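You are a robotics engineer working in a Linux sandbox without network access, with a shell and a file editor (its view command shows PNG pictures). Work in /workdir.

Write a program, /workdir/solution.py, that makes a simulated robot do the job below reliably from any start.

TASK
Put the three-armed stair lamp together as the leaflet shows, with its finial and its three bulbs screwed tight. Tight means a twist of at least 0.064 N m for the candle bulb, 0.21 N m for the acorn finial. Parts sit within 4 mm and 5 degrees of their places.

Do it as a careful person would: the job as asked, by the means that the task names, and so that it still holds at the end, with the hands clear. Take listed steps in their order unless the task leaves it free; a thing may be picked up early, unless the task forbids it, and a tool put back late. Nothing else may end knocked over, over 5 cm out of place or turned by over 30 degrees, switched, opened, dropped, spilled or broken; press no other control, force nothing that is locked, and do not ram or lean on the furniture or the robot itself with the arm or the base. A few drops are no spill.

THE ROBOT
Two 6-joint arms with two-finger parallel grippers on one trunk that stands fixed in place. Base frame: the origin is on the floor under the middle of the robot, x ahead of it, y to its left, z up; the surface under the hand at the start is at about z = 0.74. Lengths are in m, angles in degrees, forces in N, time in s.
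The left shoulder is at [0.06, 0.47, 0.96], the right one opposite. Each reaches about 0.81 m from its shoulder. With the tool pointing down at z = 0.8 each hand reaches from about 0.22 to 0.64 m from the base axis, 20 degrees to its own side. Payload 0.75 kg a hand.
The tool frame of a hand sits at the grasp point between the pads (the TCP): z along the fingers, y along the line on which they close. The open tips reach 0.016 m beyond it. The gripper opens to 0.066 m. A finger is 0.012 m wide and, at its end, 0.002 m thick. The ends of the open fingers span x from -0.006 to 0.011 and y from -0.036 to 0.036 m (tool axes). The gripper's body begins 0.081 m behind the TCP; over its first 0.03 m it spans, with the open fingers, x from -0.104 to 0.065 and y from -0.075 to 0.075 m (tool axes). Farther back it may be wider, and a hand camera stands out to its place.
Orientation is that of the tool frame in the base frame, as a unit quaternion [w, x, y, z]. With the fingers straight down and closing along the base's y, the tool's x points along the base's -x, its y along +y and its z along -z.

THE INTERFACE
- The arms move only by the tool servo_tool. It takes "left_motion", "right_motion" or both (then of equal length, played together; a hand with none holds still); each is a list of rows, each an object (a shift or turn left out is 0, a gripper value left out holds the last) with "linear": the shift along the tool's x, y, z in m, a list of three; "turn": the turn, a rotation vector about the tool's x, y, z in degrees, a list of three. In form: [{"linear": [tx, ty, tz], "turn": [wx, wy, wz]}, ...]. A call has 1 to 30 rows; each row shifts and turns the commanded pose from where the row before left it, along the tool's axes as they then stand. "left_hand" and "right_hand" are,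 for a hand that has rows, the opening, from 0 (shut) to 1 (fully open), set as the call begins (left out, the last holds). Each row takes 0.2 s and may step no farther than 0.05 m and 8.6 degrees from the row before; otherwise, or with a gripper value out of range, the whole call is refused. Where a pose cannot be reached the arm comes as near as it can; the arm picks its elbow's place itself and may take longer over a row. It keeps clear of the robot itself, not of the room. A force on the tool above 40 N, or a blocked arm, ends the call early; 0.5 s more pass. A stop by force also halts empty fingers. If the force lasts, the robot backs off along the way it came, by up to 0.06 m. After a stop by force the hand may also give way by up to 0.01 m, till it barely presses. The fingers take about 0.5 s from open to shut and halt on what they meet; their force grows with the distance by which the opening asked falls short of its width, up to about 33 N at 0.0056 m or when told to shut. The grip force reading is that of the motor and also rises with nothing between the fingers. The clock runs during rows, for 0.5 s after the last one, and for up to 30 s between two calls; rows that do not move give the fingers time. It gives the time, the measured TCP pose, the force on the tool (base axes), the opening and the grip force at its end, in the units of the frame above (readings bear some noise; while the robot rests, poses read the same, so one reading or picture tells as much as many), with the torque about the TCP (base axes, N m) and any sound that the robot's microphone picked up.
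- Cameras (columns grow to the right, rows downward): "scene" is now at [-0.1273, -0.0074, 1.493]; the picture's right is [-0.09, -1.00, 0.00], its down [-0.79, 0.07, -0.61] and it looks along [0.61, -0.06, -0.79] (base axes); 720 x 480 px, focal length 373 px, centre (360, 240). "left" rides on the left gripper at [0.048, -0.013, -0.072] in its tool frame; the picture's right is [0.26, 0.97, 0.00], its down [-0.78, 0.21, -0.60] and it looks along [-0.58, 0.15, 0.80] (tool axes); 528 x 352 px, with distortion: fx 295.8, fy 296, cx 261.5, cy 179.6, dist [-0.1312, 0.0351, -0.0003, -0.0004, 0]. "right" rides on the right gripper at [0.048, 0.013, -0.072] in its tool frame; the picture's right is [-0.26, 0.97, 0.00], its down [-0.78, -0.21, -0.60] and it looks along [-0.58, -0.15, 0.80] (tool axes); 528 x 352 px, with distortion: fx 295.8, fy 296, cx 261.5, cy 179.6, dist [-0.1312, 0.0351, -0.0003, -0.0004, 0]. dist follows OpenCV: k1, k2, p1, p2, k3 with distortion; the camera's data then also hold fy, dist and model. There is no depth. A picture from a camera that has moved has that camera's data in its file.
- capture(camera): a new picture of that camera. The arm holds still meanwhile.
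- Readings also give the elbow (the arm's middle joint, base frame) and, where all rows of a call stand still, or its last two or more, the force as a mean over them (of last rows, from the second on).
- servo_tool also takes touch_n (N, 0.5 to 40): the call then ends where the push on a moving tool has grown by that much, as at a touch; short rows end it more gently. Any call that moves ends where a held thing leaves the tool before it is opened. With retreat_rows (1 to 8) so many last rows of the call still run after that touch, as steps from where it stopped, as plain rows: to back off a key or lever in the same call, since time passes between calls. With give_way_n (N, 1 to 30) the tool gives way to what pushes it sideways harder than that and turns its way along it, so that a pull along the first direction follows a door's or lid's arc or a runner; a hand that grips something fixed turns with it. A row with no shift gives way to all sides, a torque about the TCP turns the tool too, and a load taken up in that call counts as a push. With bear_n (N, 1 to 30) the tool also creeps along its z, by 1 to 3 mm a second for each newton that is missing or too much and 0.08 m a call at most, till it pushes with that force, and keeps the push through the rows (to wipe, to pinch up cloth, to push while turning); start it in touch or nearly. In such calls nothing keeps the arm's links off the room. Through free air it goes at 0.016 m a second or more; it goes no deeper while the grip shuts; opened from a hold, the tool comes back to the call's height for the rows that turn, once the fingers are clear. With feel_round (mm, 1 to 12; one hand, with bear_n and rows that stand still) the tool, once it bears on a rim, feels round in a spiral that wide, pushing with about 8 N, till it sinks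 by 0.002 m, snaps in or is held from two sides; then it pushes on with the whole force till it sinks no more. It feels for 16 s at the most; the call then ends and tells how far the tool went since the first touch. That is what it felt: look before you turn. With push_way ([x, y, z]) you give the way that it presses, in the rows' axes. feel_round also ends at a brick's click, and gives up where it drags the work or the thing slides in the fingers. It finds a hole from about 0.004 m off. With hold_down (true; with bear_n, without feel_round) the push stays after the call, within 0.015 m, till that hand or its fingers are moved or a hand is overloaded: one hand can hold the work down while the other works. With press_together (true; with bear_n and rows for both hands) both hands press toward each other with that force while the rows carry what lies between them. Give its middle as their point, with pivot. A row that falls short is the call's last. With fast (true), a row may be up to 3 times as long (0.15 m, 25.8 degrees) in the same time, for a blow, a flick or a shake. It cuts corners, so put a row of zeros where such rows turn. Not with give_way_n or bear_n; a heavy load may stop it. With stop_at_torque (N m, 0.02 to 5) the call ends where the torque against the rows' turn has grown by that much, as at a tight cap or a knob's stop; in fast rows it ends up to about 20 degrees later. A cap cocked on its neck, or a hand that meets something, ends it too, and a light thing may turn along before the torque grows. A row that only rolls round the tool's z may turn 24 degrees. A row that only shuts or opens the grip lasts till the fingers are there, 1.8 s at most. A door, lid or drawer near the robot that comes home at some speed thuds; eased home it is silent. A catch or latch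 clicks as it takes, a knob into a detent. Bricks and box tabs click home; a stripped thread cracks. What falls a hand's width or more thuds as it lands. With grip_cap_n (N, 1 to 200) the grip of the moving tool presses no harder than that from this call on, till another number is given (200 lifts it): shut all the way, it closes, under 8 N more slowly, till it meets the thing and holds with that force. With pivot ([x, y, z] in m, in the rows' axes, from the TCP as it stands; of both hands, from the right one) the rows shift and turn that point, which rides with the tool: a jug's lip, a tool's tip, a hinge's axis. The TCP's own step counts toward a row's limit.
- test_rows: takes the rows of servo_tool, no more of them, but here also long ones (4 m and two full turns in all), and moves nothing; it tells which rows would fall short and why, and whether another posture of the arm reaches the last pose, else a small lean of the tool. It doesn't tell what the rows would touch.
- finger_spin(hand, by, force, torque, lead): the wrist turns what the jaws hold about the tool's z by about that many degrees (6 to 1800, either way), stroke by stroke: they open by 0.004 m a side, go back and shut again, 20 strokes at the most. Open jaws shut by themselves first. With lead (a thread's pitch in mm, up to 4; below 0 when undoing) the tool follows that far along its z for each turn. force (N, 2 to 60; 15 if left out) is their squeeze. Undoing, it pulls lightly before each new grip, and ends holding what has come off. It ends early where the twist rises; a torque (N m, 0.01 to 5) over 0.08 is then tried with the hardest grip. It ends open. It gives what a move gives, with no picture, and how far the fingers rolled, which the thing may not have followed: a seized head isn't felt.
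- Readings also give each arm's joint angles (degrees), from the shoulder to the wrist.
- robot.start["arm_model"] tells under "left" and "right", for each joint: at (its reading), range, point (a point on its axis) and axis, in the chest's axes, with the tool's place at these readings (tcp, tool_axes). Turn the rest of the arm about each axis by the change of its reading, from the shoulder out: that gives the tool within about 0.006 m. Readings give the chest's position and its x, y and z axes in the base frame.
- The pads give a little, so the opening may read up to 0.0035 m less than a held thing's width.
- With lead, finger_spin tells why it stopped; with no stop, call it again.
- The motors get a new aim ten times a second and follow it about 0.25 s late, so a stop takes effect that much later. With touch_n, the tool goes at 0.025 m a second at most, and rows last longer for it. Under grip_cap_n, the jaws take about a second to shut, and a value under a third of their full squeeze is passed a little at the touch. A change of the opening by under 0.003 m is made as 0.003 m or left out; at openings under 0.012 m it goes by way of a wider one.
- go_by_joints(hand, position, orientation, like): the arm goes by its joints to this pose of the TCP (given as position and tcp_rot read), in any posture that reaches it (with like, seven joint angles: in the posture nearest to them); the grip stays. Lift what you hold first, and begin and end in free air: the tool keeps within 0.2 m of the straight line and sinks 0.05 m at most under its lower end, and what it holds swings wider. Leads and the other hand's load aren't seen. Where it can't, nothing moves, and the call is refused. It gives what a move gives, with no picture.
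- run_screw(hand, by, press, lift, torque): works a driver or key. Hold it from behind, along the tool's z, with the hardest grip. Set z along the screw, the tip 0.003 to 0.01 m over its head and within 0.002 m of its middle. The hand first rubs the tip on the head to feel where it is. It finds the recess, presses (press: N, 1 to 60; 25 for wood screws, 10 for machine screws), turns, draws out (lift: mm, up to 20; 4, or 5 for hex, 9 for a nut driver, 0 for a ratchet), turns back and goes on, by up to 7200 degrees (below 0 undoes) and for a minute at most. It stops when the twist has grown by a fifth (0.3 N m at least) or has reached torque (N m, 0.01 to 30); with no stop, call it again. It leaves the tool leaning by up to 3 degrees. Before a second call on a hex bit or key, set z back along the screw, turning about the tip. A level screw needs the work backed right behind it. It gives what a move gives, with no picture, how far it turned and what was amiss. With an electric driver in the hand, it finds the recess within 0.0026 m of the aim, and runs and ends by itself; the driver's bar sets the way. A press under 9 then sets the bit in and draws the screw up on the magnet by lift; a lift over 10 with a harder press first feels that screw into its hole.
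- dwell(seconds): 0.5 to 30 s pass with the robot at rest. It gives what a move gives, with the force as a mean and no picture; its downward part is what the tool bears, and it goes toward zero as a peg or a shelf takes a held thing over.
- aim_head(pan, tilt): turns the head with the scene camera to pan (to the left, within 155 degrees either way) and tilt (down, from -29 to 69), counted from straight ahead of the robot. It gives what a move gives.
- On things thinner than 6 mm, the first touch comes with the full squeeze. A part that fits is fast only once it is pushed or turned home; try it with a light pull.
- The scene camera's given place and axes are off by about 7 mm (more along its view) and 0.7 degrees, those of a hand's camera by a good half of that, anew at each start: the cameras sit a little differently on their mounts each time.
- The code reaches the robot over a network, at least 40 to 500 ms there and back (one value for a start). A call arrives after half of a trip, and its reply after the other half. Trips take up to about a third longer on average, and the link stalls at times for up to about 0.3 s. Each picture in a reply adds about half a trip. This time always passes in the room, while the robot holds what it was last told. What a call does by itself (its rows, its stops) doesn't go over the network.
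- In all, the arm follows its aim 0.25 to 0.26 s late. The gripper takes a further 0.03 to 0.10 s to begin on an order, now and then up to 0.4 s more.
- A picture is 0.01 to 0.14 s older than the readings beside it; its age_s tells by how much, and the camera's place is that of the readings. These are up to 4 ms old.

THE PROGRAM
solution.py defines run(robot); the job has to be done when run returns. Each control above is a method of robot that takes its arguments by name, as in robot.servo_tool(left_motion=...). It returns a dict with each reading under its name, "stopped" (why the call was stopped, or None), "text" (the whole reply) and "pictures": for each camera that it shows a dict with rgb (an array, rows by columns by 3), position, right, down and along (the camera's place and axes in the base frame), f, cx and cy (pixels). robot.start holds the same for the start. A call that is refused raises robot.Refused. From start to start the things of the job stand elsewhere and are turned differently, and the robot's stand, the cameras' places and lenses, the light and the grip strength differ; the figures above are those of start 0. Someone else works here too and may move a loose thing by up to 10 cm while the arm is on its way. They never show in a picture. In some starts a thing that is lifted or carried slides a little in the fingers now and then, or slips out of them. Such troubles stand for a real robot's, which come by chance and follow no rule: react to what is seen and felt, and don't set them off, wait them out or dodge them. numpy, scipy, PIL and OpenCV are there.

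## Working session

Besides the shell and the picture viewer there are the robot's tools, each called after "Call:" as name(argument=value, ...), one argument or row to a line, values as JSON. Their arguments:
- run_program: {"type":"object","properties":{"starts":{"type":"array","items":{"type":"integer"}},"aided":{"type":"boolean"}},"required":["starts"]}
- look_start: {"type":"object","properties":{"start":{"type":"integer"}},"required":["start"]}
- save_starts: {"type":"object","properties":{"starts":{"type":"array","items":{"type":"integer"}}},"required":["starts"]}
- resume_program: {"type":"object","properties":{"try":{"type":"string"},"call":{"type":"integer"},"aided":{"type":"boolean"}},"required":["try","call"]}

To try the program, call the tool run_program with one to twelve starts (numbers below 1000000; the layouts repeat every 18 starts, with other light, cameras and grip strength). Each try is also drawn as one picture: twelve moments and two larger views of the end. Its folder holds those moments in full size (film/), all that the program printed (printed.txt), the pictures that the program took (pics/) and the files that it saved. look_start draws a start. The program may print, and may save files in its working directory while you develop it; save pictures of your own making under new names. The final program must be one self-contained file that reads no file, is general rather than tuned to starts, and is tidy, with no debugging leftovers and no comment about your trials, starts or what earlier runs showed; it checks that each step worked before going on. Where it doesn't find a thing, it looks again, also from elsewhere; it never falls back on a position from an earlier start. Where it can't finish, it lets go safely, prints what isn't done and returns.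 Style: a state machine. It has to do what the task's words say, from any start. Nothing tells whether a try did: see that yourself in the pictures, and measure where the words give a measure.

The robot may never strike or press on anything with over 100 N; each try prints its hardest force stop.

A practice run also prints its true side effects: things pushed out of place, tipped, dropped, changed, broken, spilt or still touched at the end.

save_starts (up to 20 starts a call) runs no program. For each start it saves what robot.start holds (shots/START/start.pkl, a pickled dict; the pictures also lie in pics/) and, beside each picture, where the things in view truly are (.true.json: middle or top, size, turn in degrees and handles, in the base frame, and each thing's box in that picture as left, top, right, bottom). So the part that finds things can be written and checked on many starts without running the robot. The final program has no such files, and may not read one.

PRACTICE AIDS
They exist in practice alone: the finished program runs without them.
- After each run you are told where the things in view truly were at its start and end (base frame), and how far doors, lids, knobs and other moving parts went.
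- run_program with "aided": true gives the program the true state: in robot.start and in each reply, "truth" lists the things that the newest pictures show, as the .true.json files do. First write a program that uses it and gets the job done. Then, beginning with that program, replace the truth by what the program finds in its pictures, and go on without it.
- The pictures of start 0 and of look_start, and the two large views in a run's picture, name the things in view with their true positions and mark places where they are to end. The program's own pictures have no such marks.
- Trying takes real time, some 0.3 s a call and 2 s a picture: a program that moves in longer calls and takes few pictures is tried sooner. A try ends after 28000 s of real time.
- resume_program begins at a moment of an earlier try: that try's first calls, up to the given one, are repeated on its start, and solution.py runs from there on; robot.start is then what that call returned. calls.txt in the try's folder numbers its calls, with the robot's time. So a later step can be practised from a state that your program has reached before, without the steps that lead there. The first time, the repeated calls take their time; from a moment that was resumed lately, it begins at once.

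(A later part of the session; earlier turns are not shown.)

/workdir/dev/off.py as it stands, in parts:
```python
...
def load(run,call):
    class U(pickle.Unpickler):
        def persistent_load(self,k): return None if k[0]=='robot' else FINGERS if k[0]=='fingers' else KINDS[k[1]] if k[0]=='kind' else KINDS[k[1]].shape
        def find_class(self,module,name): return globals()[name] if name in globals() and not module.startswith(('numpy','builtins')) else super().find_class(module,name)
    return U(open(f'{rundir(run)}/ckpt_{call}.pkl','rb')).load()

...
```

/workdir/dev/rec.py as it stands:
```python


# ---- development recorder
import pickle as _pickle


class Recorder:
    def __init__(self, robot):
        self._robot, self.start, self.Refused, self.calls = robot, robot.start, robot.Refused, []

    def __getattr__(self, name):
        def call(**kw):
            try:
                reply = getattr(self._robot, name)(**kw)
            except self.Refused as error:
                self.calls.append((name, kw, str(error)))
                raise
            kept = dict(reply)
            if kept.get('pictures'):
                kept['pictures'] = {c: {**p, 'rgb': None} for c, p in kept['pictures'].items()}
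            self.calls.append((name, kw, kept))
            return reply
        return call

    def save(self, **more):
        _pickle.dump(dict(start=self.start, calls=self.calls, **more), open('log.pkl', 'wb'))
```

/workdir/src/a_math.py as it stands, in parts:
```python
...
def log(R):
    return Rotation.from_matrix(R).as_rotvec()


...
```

```bash
cd /workdir; python3 dev/lg.py 034_start119 430 500 | cut -c1-150 | head -40; python3 dev/lg.py 034_start119 586 690 | cut -c1-150 | sed -n '1,22p;52,80p'; python3 dev/lg.py 034_start120 139 204 -f | grep -v "fit \(arm\|bulb\|shade\|foot\|leaf\|cover\|finial\)\|STATE"| cut -c1-150
```

```text
430 STATE choose_job
430 STATE fasten
430 STATE choose_job
430 STATE take
430 take column 14 right pitch -37.5 yaw 225.0 cost 1.73 [  40.     44.82   84.79  -40.31   23.39 -113.73]
437 revise column 0.9 0.9 1.0
441 settled [-0.11 -0.47 -0.22  1.   -0.27  0.09]
442 grip 24.1 25.0
444 in hand [ 2.45 -0.58 -0.18  0.86  2.38  0.8 ] sag [ 0.    1.49  0.19 -0.07  0.28  0.23]
444 STATE set_down
444 put column on foot [342.35 151.39 855.35] cost 3.44 [  65.83   48.82   51.05   -5.98   47.56 -160.31]
448   seen [ 1.82  5.13 98.55] virtual [ 3.24  4.5  99.55] tilt [3.78 0.36 0.34] F [ 0.15 -0.38  1.8 ] e 0.7
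450   seen [-0.94 -0.88 85.12] virtual [ 0.53 -1.29 86.19] tilt [ 0.2   0.31 -0.25] F [-6.54 -1.01 -0.9 ] e 0.7
453   hover [-0.13 -0.44 75.5 ] virtual [-0.17 -0.47 75.5 ] tilt [-0.37  0.38  0.4 ] F [5.61 0.58 1.3 ] e 0.7
454   pressed [ 1.31 -0.25 74.24] virtual [-0.09 -0.08 68.69] tilt [ 0.03 -0.11  0.55] F [7.56 1.12 4.6 ] e 1.8
455   seen [-0.4   0.27 73.31] virtual [-0.15 -0.03 68.57] tilt [-0.16  0.16  0.53] F [7.56 1.12 4.6 ] e 1.8
456   borne [-0.23  0.3  74.01] virtual [-1.26 -0.38 67.15] tilt [-0.01 -0.29  0.39] F [-3.48 -0.65  3.7 ] e 1.5
457   seen [-1.87  0.93 73.22] virtual [-1.22 -0.28 67.26] tilt [-0.15  0.01  0.37] F [-3.48 -0.65  3.7 ] e 1.5
460   seen [-1.84  0.06 88.76] virtual [-0.24 -0.47 89.47] tilt [-0.24 -0.45  0.45] F [-7.22 -0.75 -2.4 ] e 0.9
463   seen [-0.91  0.41 85.76] virtual [ 0.83 -0.16 86.61] tilt [-0.2  -0.53  0.39] F [1.91 0.26 0.5 ] e 0.2
465   hover [ 0.    1.06 74.09] virtual [-0.03  1.02 74.09] tilt [-0.6  -0.29  0.6 ] F [5.87 2.11 1.9 ] e 0.8
466   pressed [ 0.58  1.64 74.34] virtual [ 0.17  0.42 68.72] tilt [-0.38 -0.32  0.69] F [3.26 1.11 0.4 ] e 0.4
467   seen [-0.95  2.14 73.64] virtual [ 0.1   0.42 68.73] tilt [-0.55 -0.13  0.73] F [3.26 1.11 0.4 ] e 0.4
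468   borne [-0.67  0.92 73.74] virtual [-1.28 -0.38 67.46] tilt [ 0.09 -0.1   0.2 ] F [-2.87 -0.46  3.3 ] e 1.3
469   seen [-2.14  1.2  73.17] virtual [-1.22 -0.52 67.49] tilt [-0.01 -0.07  0.29] F [-2.87 -0.46  3.3 ] e 1.3
472   seen [-2.11  1.4  88.31] virtual [-0.5   0.91 88.92] tilt [ 0.11 -0.11  0.25] F [-6.92 -2.01 -2.5 ] e 0.9
474   seen [-1.74  1.77 81.54] virtual [ 0.01  1.02 82.46] tilt [-0.16  0.07  0.44] F [3.54 1.07 0.5 ] e 0.4
478   hover [ 0.9   0.71 75.48] virtual [ 0.86  0.66 75.48] tilt [-0.06 -0.04  0.59] F [3.04 1.08 0.4 ] e 0.3
479   pressed [ 1.19  0.95 73.87] virtual [ 0.38  0.8  68.7 ] tilt [ 0.16 -0.2   0.85] F [6.06 2.01 4.3 ] e 1.6
480   seen [-0.12  1.53 72.79] virtual [ 0.36  0.75 68.54] tilt [-0.   -0.11  0.95] F [6.06 2.02 4.3 ] e 1.6
481   borne [-0.83 -0.58 73.73] virtual [-1.28 -0.39 66.61] tilt [ 0.21 -0.22  0.33] F [-1.49 -0.33  5.8 ] e 2.3
482   seen [-2.07  0.27 73.09] virtual [-1.11 -0.47 66.78] tilt [ 0.2  -0.17  0.37] F [-1.49 -0.33  5.8 ] e 2.3
485   seen [-1.5   0.54 88.01] virtual [-0.2  -0.27 88.94] tilt [ 0.57 -0.49  0.5 ] F [1.53 0.61 1.1 ] e 0.4
486   seen [-1.4   0.44 87.79] virtual [-0.2  -0.32 88.91] tilt [ 0.63 -0.51  0.53] F [1.53 0.61 1.1 ] e 0.4
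491   hover [-0.48 -1.21 75.31] virtual [-0.52 -1.25 75.3 ] tilt [ 0.02 -0.25  0.69] F [5.01 1.26 1.5 ] e 0.6
492   pressed [ 0.8  -1.39 74.08] virtual [-0.46 -0.73 68.71] tilt [ 0.42 -0.76  0.76] F [6.23 1.77 3.8 ] e 1.4
493   seen [-0.2  -0.86 73.24] virtual [-0.24 -0.86 68.69] tilt [ 0.2  -0.7   0.81] F [6.23 1.78 3.8 ] e 1.4
494   borne [-0.37 -0.42 73.66] virtual [-1.28 -0.37 67.07] tilt [ 0.15 -0.35  0.39] F [-4.47 -0.63  3.2 ] e 1.3
495   seen [-1.96  0.1  73.25] virtual [-1.18 -0.18 67.21] tilt [ 0.08 -0.23  0.44] F [-4.47 -0.64  3.2 ] e 1.3
498   seen [-2.1   0.64 87.55] virtual [-0.58 -0.24 88.22] tilt [ 0.28 -0.54  1.07] F [-6.12 -1.08 -0.8 ] e 0.7
586 STATE choose_job
586 STATE take
586 take column 14 left pitch -30.0 yaw 60.0 cost 0.75 [ 40.25  56.72  55.07  25.36  44.89 134.82]
592 revise column 0.93 0.94 1.0
595 settled [-0.17 -0.06 -0.11  0.48 -0.1  -1.49]
596 grip 24.1 27.0
598 in hand [-0.46  1.56  0.01 -1.43 -0.37 -1.03] sag [-0.08  1.83  0.08 -0.28  0.46  0.16]
598 STATE set_down
598 put column on foot [342.18 150.93 855.34] cost 0.61 [ 43.36   5.1  119.94  22.28  28.93 144.66]
601   seen [ 1.07  0.55 96.55] virtual [ 0.82 -0.44 96.55] tilt [ 0.25  0.3  -0.1 ] F [ 1.08 -2.55 -0.2 ] e 0.7
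603   seen [ 0.8  -0.41 84.  ] virtual [ 0.53 -1.48 84.07] tilt [-0.32  0.43  0.22] F [ 0.72 -0.84  1.2 ] e 0.3
607   hover [-0.57  0.41 74.59] virtual [-0.56  0.4  74.59] tilt [-0.39  0.55 -0.26] F [-1.28  0.07  0.8 ] e 0.5
608   pressed [-0.14 -2.24 73.56] virtual [ 0.02  0.01 68.69] tilt [-1.04  0.78 -0.17] F [0.14 0.84 5.9 ] e 1.4
609   seen [-0.73 -1.64 73.77] virtual [-0.7  -0.39 68.92] tilt [-1.17  1.4  -0.16] F [0.14 0.84 5.9 ] e 1.4
610   borne [ 0.19 -0.05 73.8 ] virtual [ 0.42  1.6  69.57] tilt [-0.06 -0.04  0.07] F [-0.61 -2.41  1.6 ] e 0.7
611   seen [ 0.23  0.93 73.89] virtual [ 0.    1.36 69.76] tilt [-0.02  0.43  0.1 ] F [-0.61 -2.41  1.6 ] e 0.7
614   seen [-0.87  0.62 88.7 ] virtual [-0.93 -0.22 88.8 ] tilt [-0.04  1.76  0.54] F [-0.85 -1.22 -2.4 ] e 0.6
616   seen [-0.67  0.36 85.71] virtual [-0.56 -0.78 85.61] tilt [0.07 0.59 0.16] F [-0.12  1.88 -0.1 ] e 0.3
622   hover [-0.3  -0.57 74.61] virtual [-0.29 -0.58 74.61] tilt [0.01 0.46 0.05] F [ 0.82  2.8  -1.  ] e 0.6
623   pressed [-1.63 -3.98 73.63] virtual [-0.32 -0.59 68.67] tilt [-1.49  0.9  -0.08] F [-1.48 -2.05  7.2 ] e 1.7
624   seen [-3.08 -4.7  73.86] virtual [-1.78 -2.31 69.  ] tilt [-2.53  1.99 -0.18] F [-1.48 -2.05  7.2 ] e 1.7
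625   borne [-1.47  0.08 74.09] virtual [ 0.45  1.65 69.76] tilt [-0.05  0.2  -0.29] F [ 0.58 -1.67  1.3 ] e 0.5
677   pressed [ 0.6  -1.14 34.71] virtual [-0.01 -0.   34.04] tilt [ 2.04  0.48 -1.12] F [-1.18 -1.96  1.7 ] e 0.5
678   pressed [ 0.31 -1.4  21.29] virtual [-0.01 -0.   20.68] tilt [ 1.92  0.34 -1.26] F [-0.88 -1.86  1.5 ] e 0.5
679   pressed [-0.06 -1.38  7.72] virtual [-0.01 -0.    7.26] tilt [ 2.06  0.32 -1.36] F [-1.14 -2.18  3.2 ] e 0.8
680   pressed [ 0.13 -1.49  1.71] virtual [-0.    0.    0.71] tilt [ 1.95  0.39 -1.51] F [-3.01 -2.66  7.3 ] e 1.8
681   pressed [ 0.29 -1.75  1.52] virtual [-0.  0. -3.] tilt [ 1.97  0.52 -1.6 ] F [-2.1  -1.02 10.  ] e 2.4
682   seen [-0.71 -1.01  1.56] virtual [-0.25  0.44 -2.96] tilt [ 1.88  0.26 -1.59] F [-2.1  -1.02 10.  ] e 2.4
682 STATE let_go
687 released True [-0.47 -0.25  1.65] 0.18 [([0.342, 0.148, 0.886], 134.0, 0, [0.856, 0.916])]
688 STATE choose_job
688 STATE fasten
688 STATE choose_job
688 STATE take
688 take finial 15 right pitch 67.5 yaw 0.0 cost 0.61 [37.25 42.73 87.27 11.09 73.64  9.25]
139   fit column#14 s0.87 n117 [ 0.7 -0.2 -0.  -0.2 -0.2  0.2] sig [ 0.2  0.2 20.   0.5  0.6  0.5]
139 released True None 0.02 [([0.326, 0.083, 0.834], 111.0, 0, [0.74, 0.928])]
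139 site [320. 110.] cost 24.61 False ['column']
139 take column 14 left pitch 30.0 yaw 180.0 cost 0.54 [  38.17   29.37  111.06   11.76   65.26 -155.21]
146   fit column#14 s0.65 n177 [-0.2  1.   0.   1.5  0.2  1.5] sig [ 0.2  0.2 20.   0.7  0.6  0.6]
146 revise column 0.66 0.67 1.0
148   fit column#14 s0.67 n221 [-0.1  0.6  0.   0.7  0.3  0.2] sig [ 0.2  0.2 20.   0.5  0.4  0.4]
149 settled [ 0.27  0.23  0.16  0.37  0.09 -0.32]
150 grip 25.7 27.0
152   fit column#14 s0.53 n199 [-0.1  0.4  0.  -0.3 -0.1  1. ] sig [ 2.   1.2 20.1  0.7  0.7  0.5]
152 in hand [-0.24  0.58  0.27 -1.23 -0.24  0.63] sag [ 0.05  0.81  0.63 -0.37 -0.4   0.17]
152 put column on None [ 270. -155.  740.] cost 0.61 [72.65 57.11 54.93 -2.96 38.38 -6.47]
158   fit column#14 s0.48 n200 [ 0.   0.   0.  -0.   0.   0.2] sig [ 1.1  0.5 20.1  0.3  0.5  0.3]
159   fit column#14 s0.49 n200 [ 0.   0.1  0.  -0.   0.1  0.2] sig [ 1.1  0.5 20.1  0.3  0.5  0.3]
159 regain (0.4901765704345657, array([ 0.05, -0.06, -0.  ,  0.09,  0.01,  0.2 ]))
159 TROUBLE the column does not show in the fingers as it should
160 put column on None [ 270. -155.  740.] cost 1.14 [72.64 57.2  54.94 -2.83 38.19 -6.6 ]
162   fit column#14 s0.49 n200 [0.1 0.  0.  0.  0.  0.2] sig [ 1.4  0.7 20.1  0.3  0.6  0.3]
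163   fit column#14 s0.49 n200 [0.1 0.  0.  0.  0.  0.2] sig [ 1.4  0.7 20.1  0.3  0.6  0.3]
163 regain (0.49181981469025926, array([ 0.02, -0.05, -0.  ,  0.08, -0.  ,  0.21]))
163 TROUBLE the column does not show in the fingers as it should
164 put column on None [272.   243.03 739.82] cost 1.02 [  31.1    22.08  125.75   31.96   47.8  -135.83]
170   fit column#14 s0.49 n200 [-0.   0.   0.   0.1  0.2  0.3] sig [ 1.4  1.3 20.1  0.5  0.5  0.3]
171   fit column#14 s0.49 n205 [-0.1  0.   0.   0.2  0.2  0.3] sig [ 1.4  1.3 20.1  0.5  0.5  0.3]
171 regain (0.49612632309050275, array([-0.1 ,  0.15,  0.  ,  0.24, -0.01,  0.3 ]))
171 TROUBLE the column does not show in the fingers as it should
172 put column on None [272.   243.03 739.82] cost 0.6 [  31.18   22.13  125.66   32.06   48.04 -135.83]
174   fit column#14 s0.49 n202 [-0.1  0.   0.   0.2  0.2  0.3] sig [ 1.5  1.5 20.1  0.6  0.6  0.3]
175   fit column#14 s0.50 n204 [-0.1  0.   0.   0.2  0.2  0.3] sig [ 1.5  1.5 20.1  0.6  0.6  0.3]
175 regain (0.4893350788483903, array([-0.03,  0.08,  0.  ,  0.26,  0.01,  0.34]))
175 TROUBLE the column does not show in the fingers as it should
176 put column on None [ 270. -155.  740.] cost 1.6 [ 67.91  62.92  43.39  16.58  52.31 -49.64]
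182   fit column#14 s0.54 n202 [0.1 0.  0.  0.1 0.1 0.2] sig [ 2.2  0.9 20.1  0.4  0.8  0.4]
182   seen [-1.07  0.59 40.63] virtual [-1.02 -0.41 41.24] tilt [ 0.13 -0.27 -0.14] F [ 0.5 -1.5  0.9] e 0.5
186   fit column#14 s0.51 n202 [-0.   0.   0.   0.1  0.1  0.1] sig [ 0.7  0.5 20.1  0.2  0.4  0.3]
186   seen [ 1.17 -0.13 15.88] virtual [ 1.19 -1.33 16.08] tilt [-0.68  0.67  0.27] F [ 2.3 -7.1 -1.3] e 0.7
190   hover [-0.3   0.57  5.32] virtual [-0.3   0.57  5.32] tilt [-1.16  1.27  0.81] F [ 1.2 -3.6  0.1] e 0.5
191   pressed [ 1.97 -3.01  1.39] virtual [ 0.06 -0.06 -1.54] tilt [-1.93  2.42  2.14] F [ 1.9 -3.5  6. ] e 2.6
192   pressed [ 2.14 -3.58  1.27] virtual [ 0.01 -0.02 -2.96] tilt [-2.    2.62  2.34] F [ 1.5 -3.5  6.3] e 2.8
193   fit column#14 s0.47 n208 [ 2.5  0.7  0.  -0.2  0.9  0.5] sig [ 1.2  1.1 20.1  0.2  0.4  0.2]
194   fit column#14 s0.47 n204 [ 2.6  0.8  0.  -0.1  0.9  0.5] sig [ 1.2  1.1 20.1  0.2  0.4  0.2]
194 regain (0.4454647056707426, array([ 1.37, -0.77, -0.  ,  1.95,  0.97,  0.75]))
194 TROUBLE the column does not show in the fingers as it should
196 put column on None [ 270. -155.  740.] cost 1.03 [72.62 57.23 54.88 -2.92 38.09 -6.62]
198   fit column#14 s0.50 n198 [ 1.8  0.7  0.  -0.5  1.5  0.4] sig [ 1.4  0.6 20.1  0.3  0.5  0.3]
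198   seen [-1.11  1.72 40.77] virtual [-0.99  0.76 41.39] tilt [-0.14 -1.73 -0.05] F [ 2.8 -6.4 -1.3] e 0.6
200   fit column#14 s0.49 n196 [ 0.   0.1  0.  -0.2  0.6  0.2] sig [ 0.7  0.4 20.1  0.2  0.3  0.2]
201   fit column#14 s0.49 n197 [ 0.   0.1  0.  -0.2  0.6  0.2] sig [ 0.7  0.4 20.1  0.2  0.3  0.2]
201 regain (0.4838200484482426, array([ 0.08, -0.13, -0.  ,  0.67,  0.13,  0.24]))
201 TROUBLE the column does not show in the fingers as it should
```

```bash
cd /workdir; rm -f tmp/a.png tmp/b.png; python3 dev/ov.py 034_start120 "[152,158,182]" 3 1.2; mv tmp/a.png tmp/b.png; python3 dev/ov.py 034_start119 "[450,455,457,603,609,624]" 3 2 -x150,80,400,352; python3 - <<'E'
import pickle,numpy as np
L=pickle.load(open('runs/034_start119/log.pkl','rb'))
for i in (450,455,457,467,469,480,482,603,609,611,624,626):
    c=L['calls'][i-1]
    if c[0]=='capture': print(i,[(t['name'][5:],np.round(t['centre'],4).tolist(),t['tilt']) for t in c[2]['truth'] if t['name'] in('lamp foot','turned column')])
E
grep -n "def column_solids" -A8 src/d_parts.py; grep -n "def foot_solids" -A22 src/d_parts.py; grep -n "def material_shares" -A32 src/e_view.py
```

```text
['152 left', '158 left', '182 left']
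['450 right', '455 right', '457 right', '603 left', '609 left', '624 left']
450 [('foot', [0.342, 0.149, 0.834], 0), ('d column', [0.344, 0.146, 0.97], 5)]
455 [('foot', [0.342, 0.149, 0.834], 0), ('d column', [0.343, 0.147, 0.959], 6)]
457 [('foot', [0.342, 0.149, 0.834], 0), ('d column', [0.342, 0.147, 0.959], 6)]
467 [('foot', [0.342, 0.149, 0.834], 0), ('d column', [0.341, 0.148, 0.959], 6)]
469 [('foot', [0.342, 0.149, 0.834], 0), ('d column', [0.341, 0.146, 0.959], 6)]
480 [('foot', [0.342, 0.149, 0.834], 0), ('d column', [0.342, 0.148, 0.959], 6)]
482 [('foot', [0.342, 0.149, 0.834], 0), ('d column', [0.342, 0.146, 0.959], 5)]
603 [('foot', [0.342, 0.149, 0.834], 0), ('d column', [0.343, 0.15, 0.969], 2)]
609 [('foot', [0.342, 0.149, 0.834], 0), ('d column', [0.343, 0.15, 0.958], 3)]
611 [('foot', [0.342, 0.149, 0.834], 0), ('d column', [0.342, 0.151, 0.958], 4)]
624 [('foot', [0.342, 0.149, 0.834], 0), ('d column', [0.343, 0.149, 0.959], 8)]
626 [('foot', [0.342, 0.149, 0.834], 0), ('d column', [0.341, 0.151, 0.959], 6)]
36:def column_solids():
37-    return [Lathe([(4.3, 0), (13.9, 0), (13.9, 3.4), (9.5, 10.4), (12.6, 34), (8.5, 50.6), (13, 55.7), (13.8, 60),
38-                   (4.3, 60)], BROWN)]
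39-
40-
41-def finial_solids():
42-    return [Lathe([(0, 14), (4.3, 14), (4.3, 0), (9.7, 0), (9.7, 3.8), (6.6, 5.8), (13.3, 10.1), (14.4, 17.5),
43-                   (12.9, 26.1), (8, 33.7), (0, 38)], BRASS)]
44-
12:def foot_solids():
13-    solids = [Lathe([(0, 0), (70, 0), (70, 7.1), (56, 15.4), (21.9, 25.6), (14.8, 38.4), (14.3, 47.8), (12.4, 54.2),
14-                     (29.1, 54.9), (37.9, 61.1), (37.9, HUB_TOP), (0, HUB_TOP)], BRASS, sides=64)]
15-    for T in SLOTS:
16-        for top, beyond in ((HUB_TOP, 37.9), (HUB_TOP + 30, 58)):
17-            solids += [Block((12.7, 28.7), (-8, 8), (64, top), BRASS, T, hollow=True),
18-                       Block((26.7, beyond), (-4.8, 4.8), (75.4, top), BRASS, T, hollow=True)]
19-    return solids + [Lathe([(0, 85), (3.8, 85), (3.8, 186.5), (2.8, ROD_TOP), (0, ROD_TOP)], STEEL)]
20-
21-
22-def arm_solids():
23-    """The origin is the middle of the socket's top; the square block lies toward -x."""
24-    bend = [(-82.3, -35.4), (-60.5, -35.4), (-42, -58.6), (-16.3, -59.8), (-1.1, -51.7), (0, -39.5)]
25-    return [Block((-96, -80.3), (-7.8, 7.8), (-50.7, -29.9), BRASS), *tube(bend, 4.1, BRASS),
26-            Lathe([(0, -39.5), (5, -39.5), (10.6, -31.5), (26.8, -30), (26.8, -21.3), (25, -21.3), (25, -29),
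27-                   (0, -29)], BRASS),
28-            Lathe([(0, -30), (10.6, -30), (10.6, 0), (6.3, 0), (6.3, -15), (0, -15)], WHITE)]
29-
30-
31-def cover_solids():
32-    return [Lathe([(4.3, 0), (39, 0), (39, 4.5), (30, 7.1), (12.4, 15), (12.7, 24.3), (10.9, 28), (4.3, 28)], BRASS,
33-                  sides=64)]
34-
23:def material_shares(colour):
24-    """For each pixel and material, how well the colour speaks for it, from 0 to 1."""
25-    r, g, b = cv2.split(colour + np.float32(0.03))
26-    features = np.log(r / g), np.log(b / g), np.log(g)
27-    share = np.zeros(g.shape + (7,), np.float32)
28-    for material, weight, mean, spread in PALETTE:
29-        miss = sum(((f - m) / s) ** 2 for f, m, s in zip(features, mean, spread))
30-        share[..., material] += weight / float(np.prod(spread)) * np.exp(-0.5 * miss)
31-    share /= share.sum(2, keepdims=True) + 1e-3
32-    share[..., STEEL] = 1 - share[..., GREEN] - 0.5 * share[..., BRASS]
33-    share[..., [BRASS, WOOD]] += 0.4 * share[..., [WOOD, BRASS]]
34-    share[..., BRASS] += 0.4 * share[..., BROWN]
35-    return share
36-
37-
38-class View:
39-    """One picture with its camera: lens, pose T in the base frame, and what each pixel is made of."""
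40-
41-    def __init__(self, picture, T, table):
42-        self.rgb = np.ascontiguousarray(picture['rgb'])
43-        self.height, self.width = self.rgb.shape[:2]
44-        self.focal = np.array([picture['f'], picture.get('fy', picture['f'])])
45-        self.middle = np.array([picture['cx'], picture['cy']]) - 0.5
46-        self.dist = np.array(picture.get('dist', np.zeros(5)), float)
47-        self.T = T
48-        colour = cv2.GaussianBlur(self.rgb.astype(np.float32), (0, 0), 0.7) / np.float32(table)
49-        r, g, b = cv2.split(colour)
50-        self.signal = cv2.merge([(r + g + b) / 3, 2.0 * (r - g), 1.2 * (g - b)])
51-        self.share = material_shares(colour)
52-        self.robot_depth = np.full((self.height, self.width), 9, np.float32)
53-
54-    def project(self, points):
55-        """Pixels of points given in the camera's frame."""
```

View /workdir/tmp/b.png

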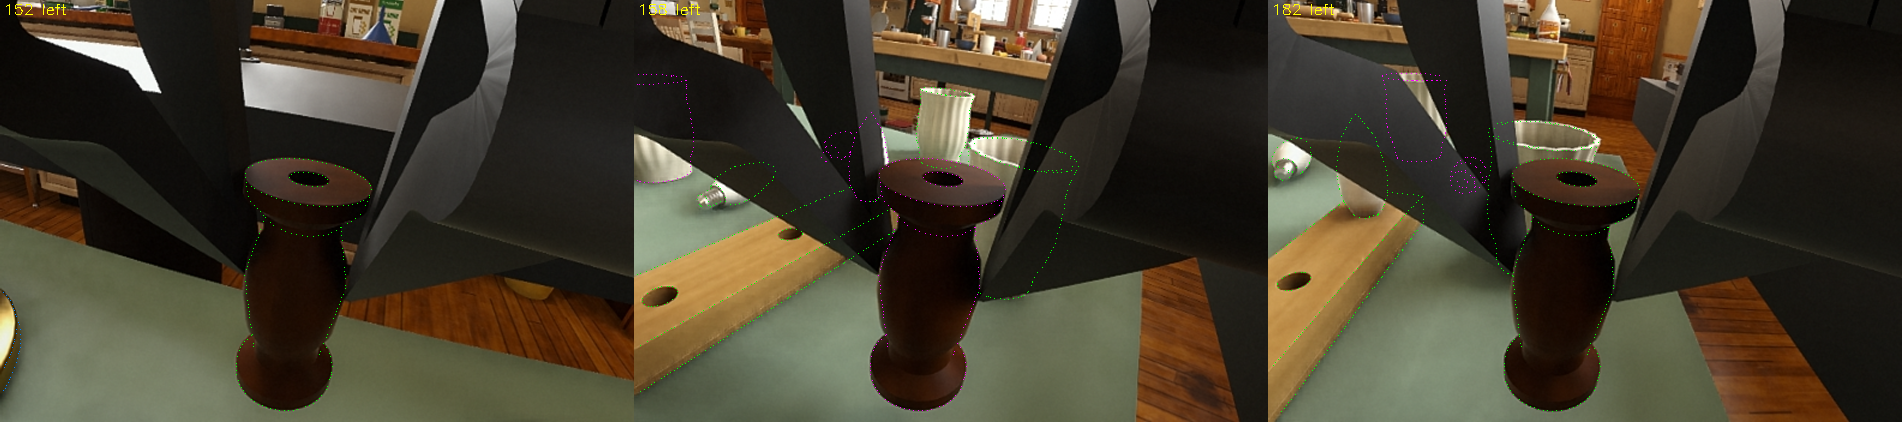

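View /workdir/tmp/a.png

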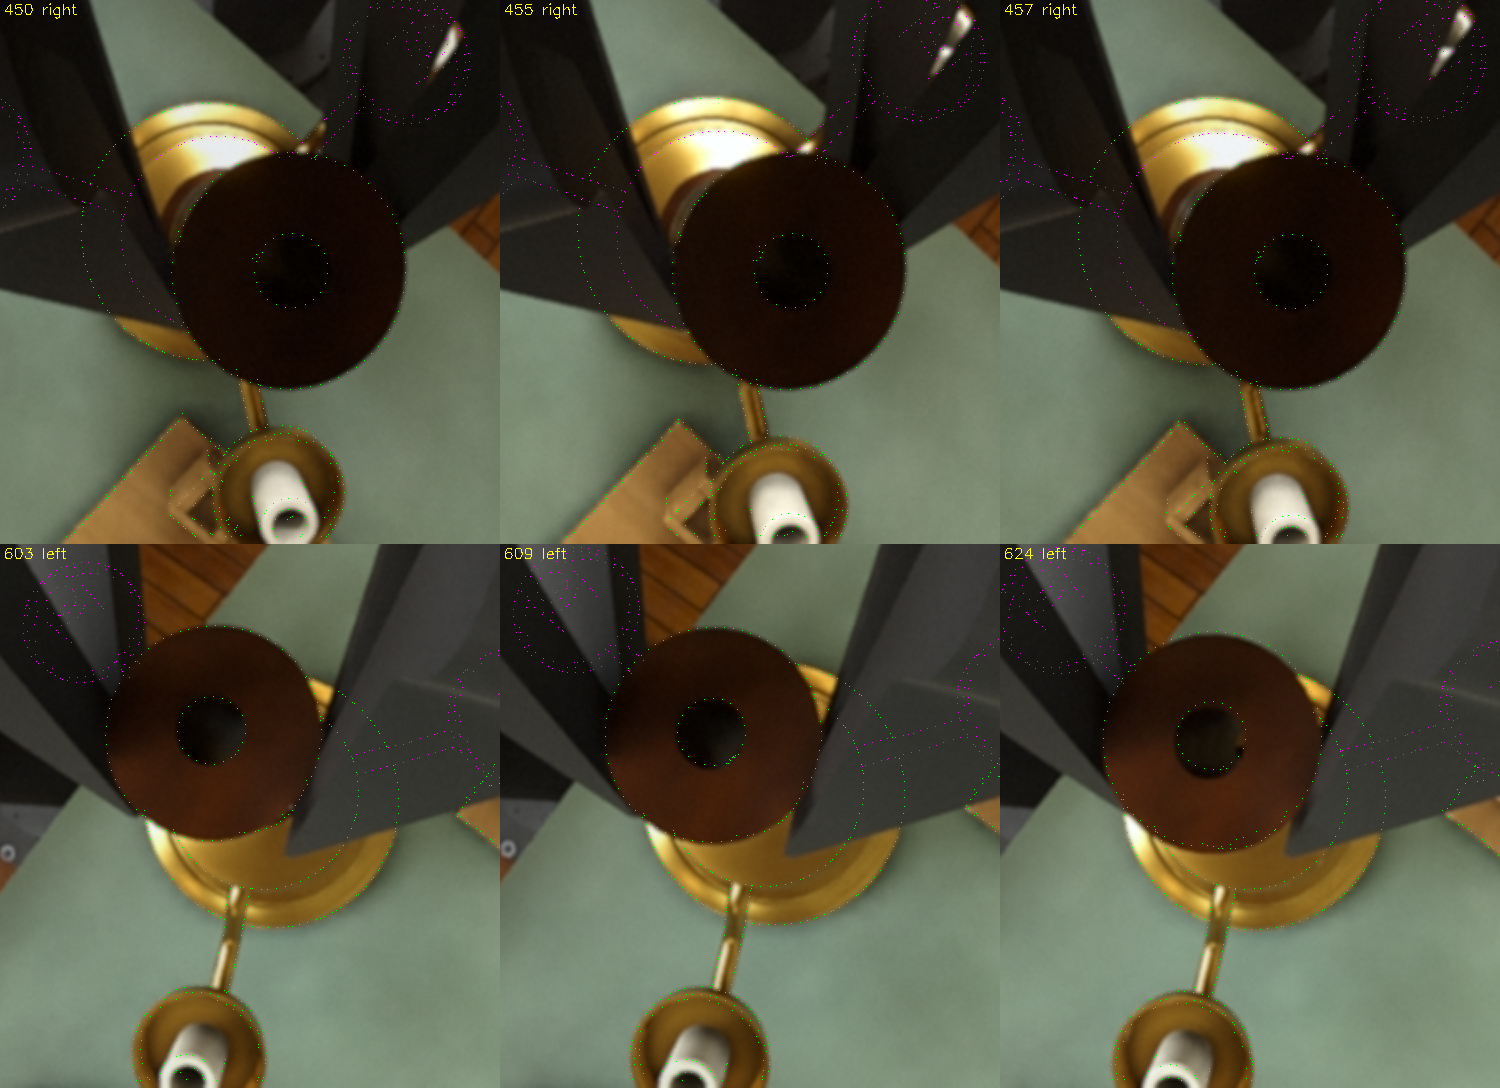

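```bash
cd /workdir; cat > dev/ent3.py <<'E'
# ent3.py 'RUN*': hovers needed for each round part, by kind and pitch; true tilt before entry
import sys,pickle,glob,collections,numpy as np
R=collections.defaultdict(list); N={'cover':'hub cover','column':'turned column','finial':'acorn finial','bulb':'candle bulb','shade':'fluted shade'}
for pat in sys.argv[1:]:
  for d in sorted(glob.glob(f'/workdir/runs/{pat}')):
    L=pickle.load(open(d+'/log.pkl','rb')); on=False; key=None; n=0; tilt=None
    for x in L['notes']:
        if x[0]!='say': continue
        s=x[2].strip(); w=s.split()
        if s.startswith(('take ','released')) or s.startswith('STATE choose'):
            if key and n: R[key].append((n,rubs,tilt))
            key=None; n=rubs=0; tilt=None; on=False
            if s.startswith('take ') and w[1] in N: key=(w[1],float(w[5]))
        if s.startswith('put '): on=w[3] in('foot','arm')
        if on and key and s.startswith('hover'):
            n+=1
            if tilt is None:
                c=next(c for c in L['calls'][:x[1]][::-1] if c[0]=='capture')
                ts=[t for t in c[2]['truth'] if t['name']==N[key[0]]]
                tilt=max(ts,key=lambda t:t['centre'][2])['tilt'] if ts else -1
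        if on and key and s.startswith('borne'): rubs+=1
for k in sorted(R):
    v=np.array(R[k]); print(k,len(v),'hovers',np.bincount(v[:,0].astype(int))[1:].tolist(),'rubs %.1f'%v[:,1].mean(),'tilt mean %.1f max %d'%(v[:,2].mean(),v[:,2].max()))
E
python3 dev/ent3.py '026*' '027*' '031*' '034*'
```

```text
('bulb', -75.0) 26 hovers [23, 2, 0, 0, 0, 0, 1] rubs 0.8 tilt mean 1.5 max 2
('bulb', -67.5) 22 hovers [21, 1] rubs 0.4 tilt mean 1.3 max 2
('bulb', -60.0) 10 hovers [10] rubs 0.2 tilt mean 0.9 max 2
('bulb', -52.5) 33 hovers [32, 1] rubs 0.4 tilt mean 1.0 max 2
('bulb', -45.0) 9 hovers [9] rubs 0.4 tilt mean 0.8 max 2
('bulb', -37.5) 2 hovers [2] rubs 0.0 tilt mean 0.5 max 1
('bulb', -22.5) 1 hovers [1] rubs 0.0 tilt mean 0.0 max 0
('bulb', 0.0) 1 hovers [1] rubs 1.0 tilt mean 1.0 max 1
('bulb', 7.5) 4 hovers [3, 1] rubs 0.2 tilt mean 1.5 max 2
('bulb', 15.0) 1 hovers [1] rubs 0.0 tilt mean 1.0 max 1
('bulb', 45.0) 4 hovers [4] rubs 0.2 tilt mean 1.8 max 5
('bulb', 52.5) 4 hovers [4] rubs 0.5 tilt mean 1.0 max 1
('bulb', 60.0) 3 hovers [3] rubs 0.7 tilt mean 1.0 max 1
('bulb', 67.5) 4 hovers [4] rubs 0.8 tilt mean 0.8 max 1
('bulb', 75.0) 4 hovers [4] rubs 0.5 tilt mean 0.2 max 1
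('column', -37.5) 4 hovers [3, 0, 0, 0, 0, 0, 0, 1] rubs 4.5 tilt mean 2.0 max 5
('column', -30.0) 4 hovers [2, 0, 1, 0, 1] rubs 3.2 tilt mean 1.8 max 5
('column', -22.5) 1 hovers [0, 0, 1] rubs 7.0 tilt mean 1.0 max 1
('column', 0.0) 33 hovers [32, 1] rubs 0.8 tilt mean 0.3 max 1
('column', 30.0) 2 hovers [2] rubs 0.0 tilt mean 0.5 max 1
('cover', -22.5) 1 hovers [1] rubs 0.0 tilt mean 0.0 max 0
('cover', -15.0) 11 hovers [8, 3] rubs 1.5 tilt mean 0.0 max 0
('cover', -7.5) 2 hovers [2] rubs 3.0 tilt mean 0.0 max 0
('cover', 0.0) 8 hovers [8] rubs 0.6 tilt mean 0.0 max 0
('cover', 7.5) 1 hovers [1] rubs 2.0 tilt mean 1.0 max 1
('cover', 15.0) 1 hovers [1] rubs 2.0 tilt mean 0.0 max 0
('cover', 22.5) 8 hovers [8] rubs 0.8 tilt mean 0.5 max 1
('cover', 30.0) 9 hovers [9] rubs 1.4 tilt mean 0.2 max 1
('cover', 37.5) 4 hovers [4] rubs 3.0 tilt mean 0.8 max 1
('finial', -75.0) 2 hovers [2] rubs 1.0 tilt mean 0.5 max 1
('finial', -67.5) 6 hovers [6] rubs 0.5 tilt mean 0.8 max 2
('finial', 45.0) 8 hovers [8] rubs 0.6 tilt mean 0.8 max 1
('finial', 52.5) 10 hovers [10] rubs 0.2 tilt mean 0.9 max 2
('finial', 60.0) 6 hovers [5, 1] rubs 0.8 tilt mean 1.3 max 2
('finial', 67.5) 4 hovers [3, 0, 1] rubs 1.2 tilt mean 0.8 max 1
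('finial', 75.0) 6 hovers [5, 1] rubs 0.8 tilt mean 1.0 max 3
('shade', -52.5) 10 hovers [8, 1, 1] rubs 0.9 tilt mean 1.0 max 2
('shade', -45.0) 19 hovers [11, 5, 2, 1] rubs 1.3 tilt mean 0.7 max 2
('shade', -37.5) 17 hovers [11, 4, 0, 1, 0, 0, 1] rubs 1.5 tilt mean 0.8 max 2
('shade', -30.0) 21 hovers [14, 3, 2, 1, 1] rubs 1.5 tilt mean 0.6 max 2
('shade', -22.5) 24 hovers [18, 3, 1, 2] rubs 0.9 tilt mean 0.5 max 1
('shade', -15.0) 10 hovers [8, 2] rubs 0.7 tilt mean 0.9 max 2
('shade', -7.5) 3 hovers [3] rubs 0.7 tilt mean 0.0 max 0
('shade', 0.0) 5 hovers [5] rubs 0.2 tilt mean 1.0 max 1
('shade', 7.5) 10 hovers [8, 1, 0, 1] rubs 1.0 tilt mean 0.7 max 1
('shade', 30.0) 2 hovers [2] rubs 0.5 tilt mean 0.5 max 1
```

```bash
cd /workdir && ls && wc -l src/*.py && cat build.sh && cat exp/main.py
```

```text
build.sh
dev
exp
pics
runs
shots
solution.py
src
src_bak_ctx13
src_bak_ctx14
src_bak_ctx15
start0
tmp
   170 src/a_math.py
    64 src/b_arm.py
   237 src/c_solid.py
   179 src/d_parts.py
   305 src/e_view.py
   171 src/f_belief.py
   279 src/g_hand.py
   339 src/h_world.py
   142 src/i_find.py
   322 src/j_plan.py
   571 src/k_carry.py
   305 src/l_job.py
  3084 total
#!/bin/bash
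# build.sh [main.py]: development build; without argument the final program (dev-only lines dropped)
cd /workdir
if [ -n "$1" ]; then cat src/*.py dev/rec.py dev/aid.py "$@" > solution.py; else cat src/*.py | grep -vE '^\s*(say|note_fit|self\.say)\(' > solution.py; fi
python3 -m py_compile solution.py && rm -rf __pycache__


_choose = Assembly.choose_job


def choose_job(self):
    if not any(t.doubtful or not t.known for t in self.parts):
        checkpoint(self, self.world)
    return _choose(self)


Assembly.choose_job = choose_job
Assembly.MOST_SETBACKS = 14


def main(robot):
    job = restore(robot) if RESUME else Assembly(robot)
    job.run(job.choose_job if RESUME else job.get_ready)


def run(robot):
    dev_run(robot, main)
```

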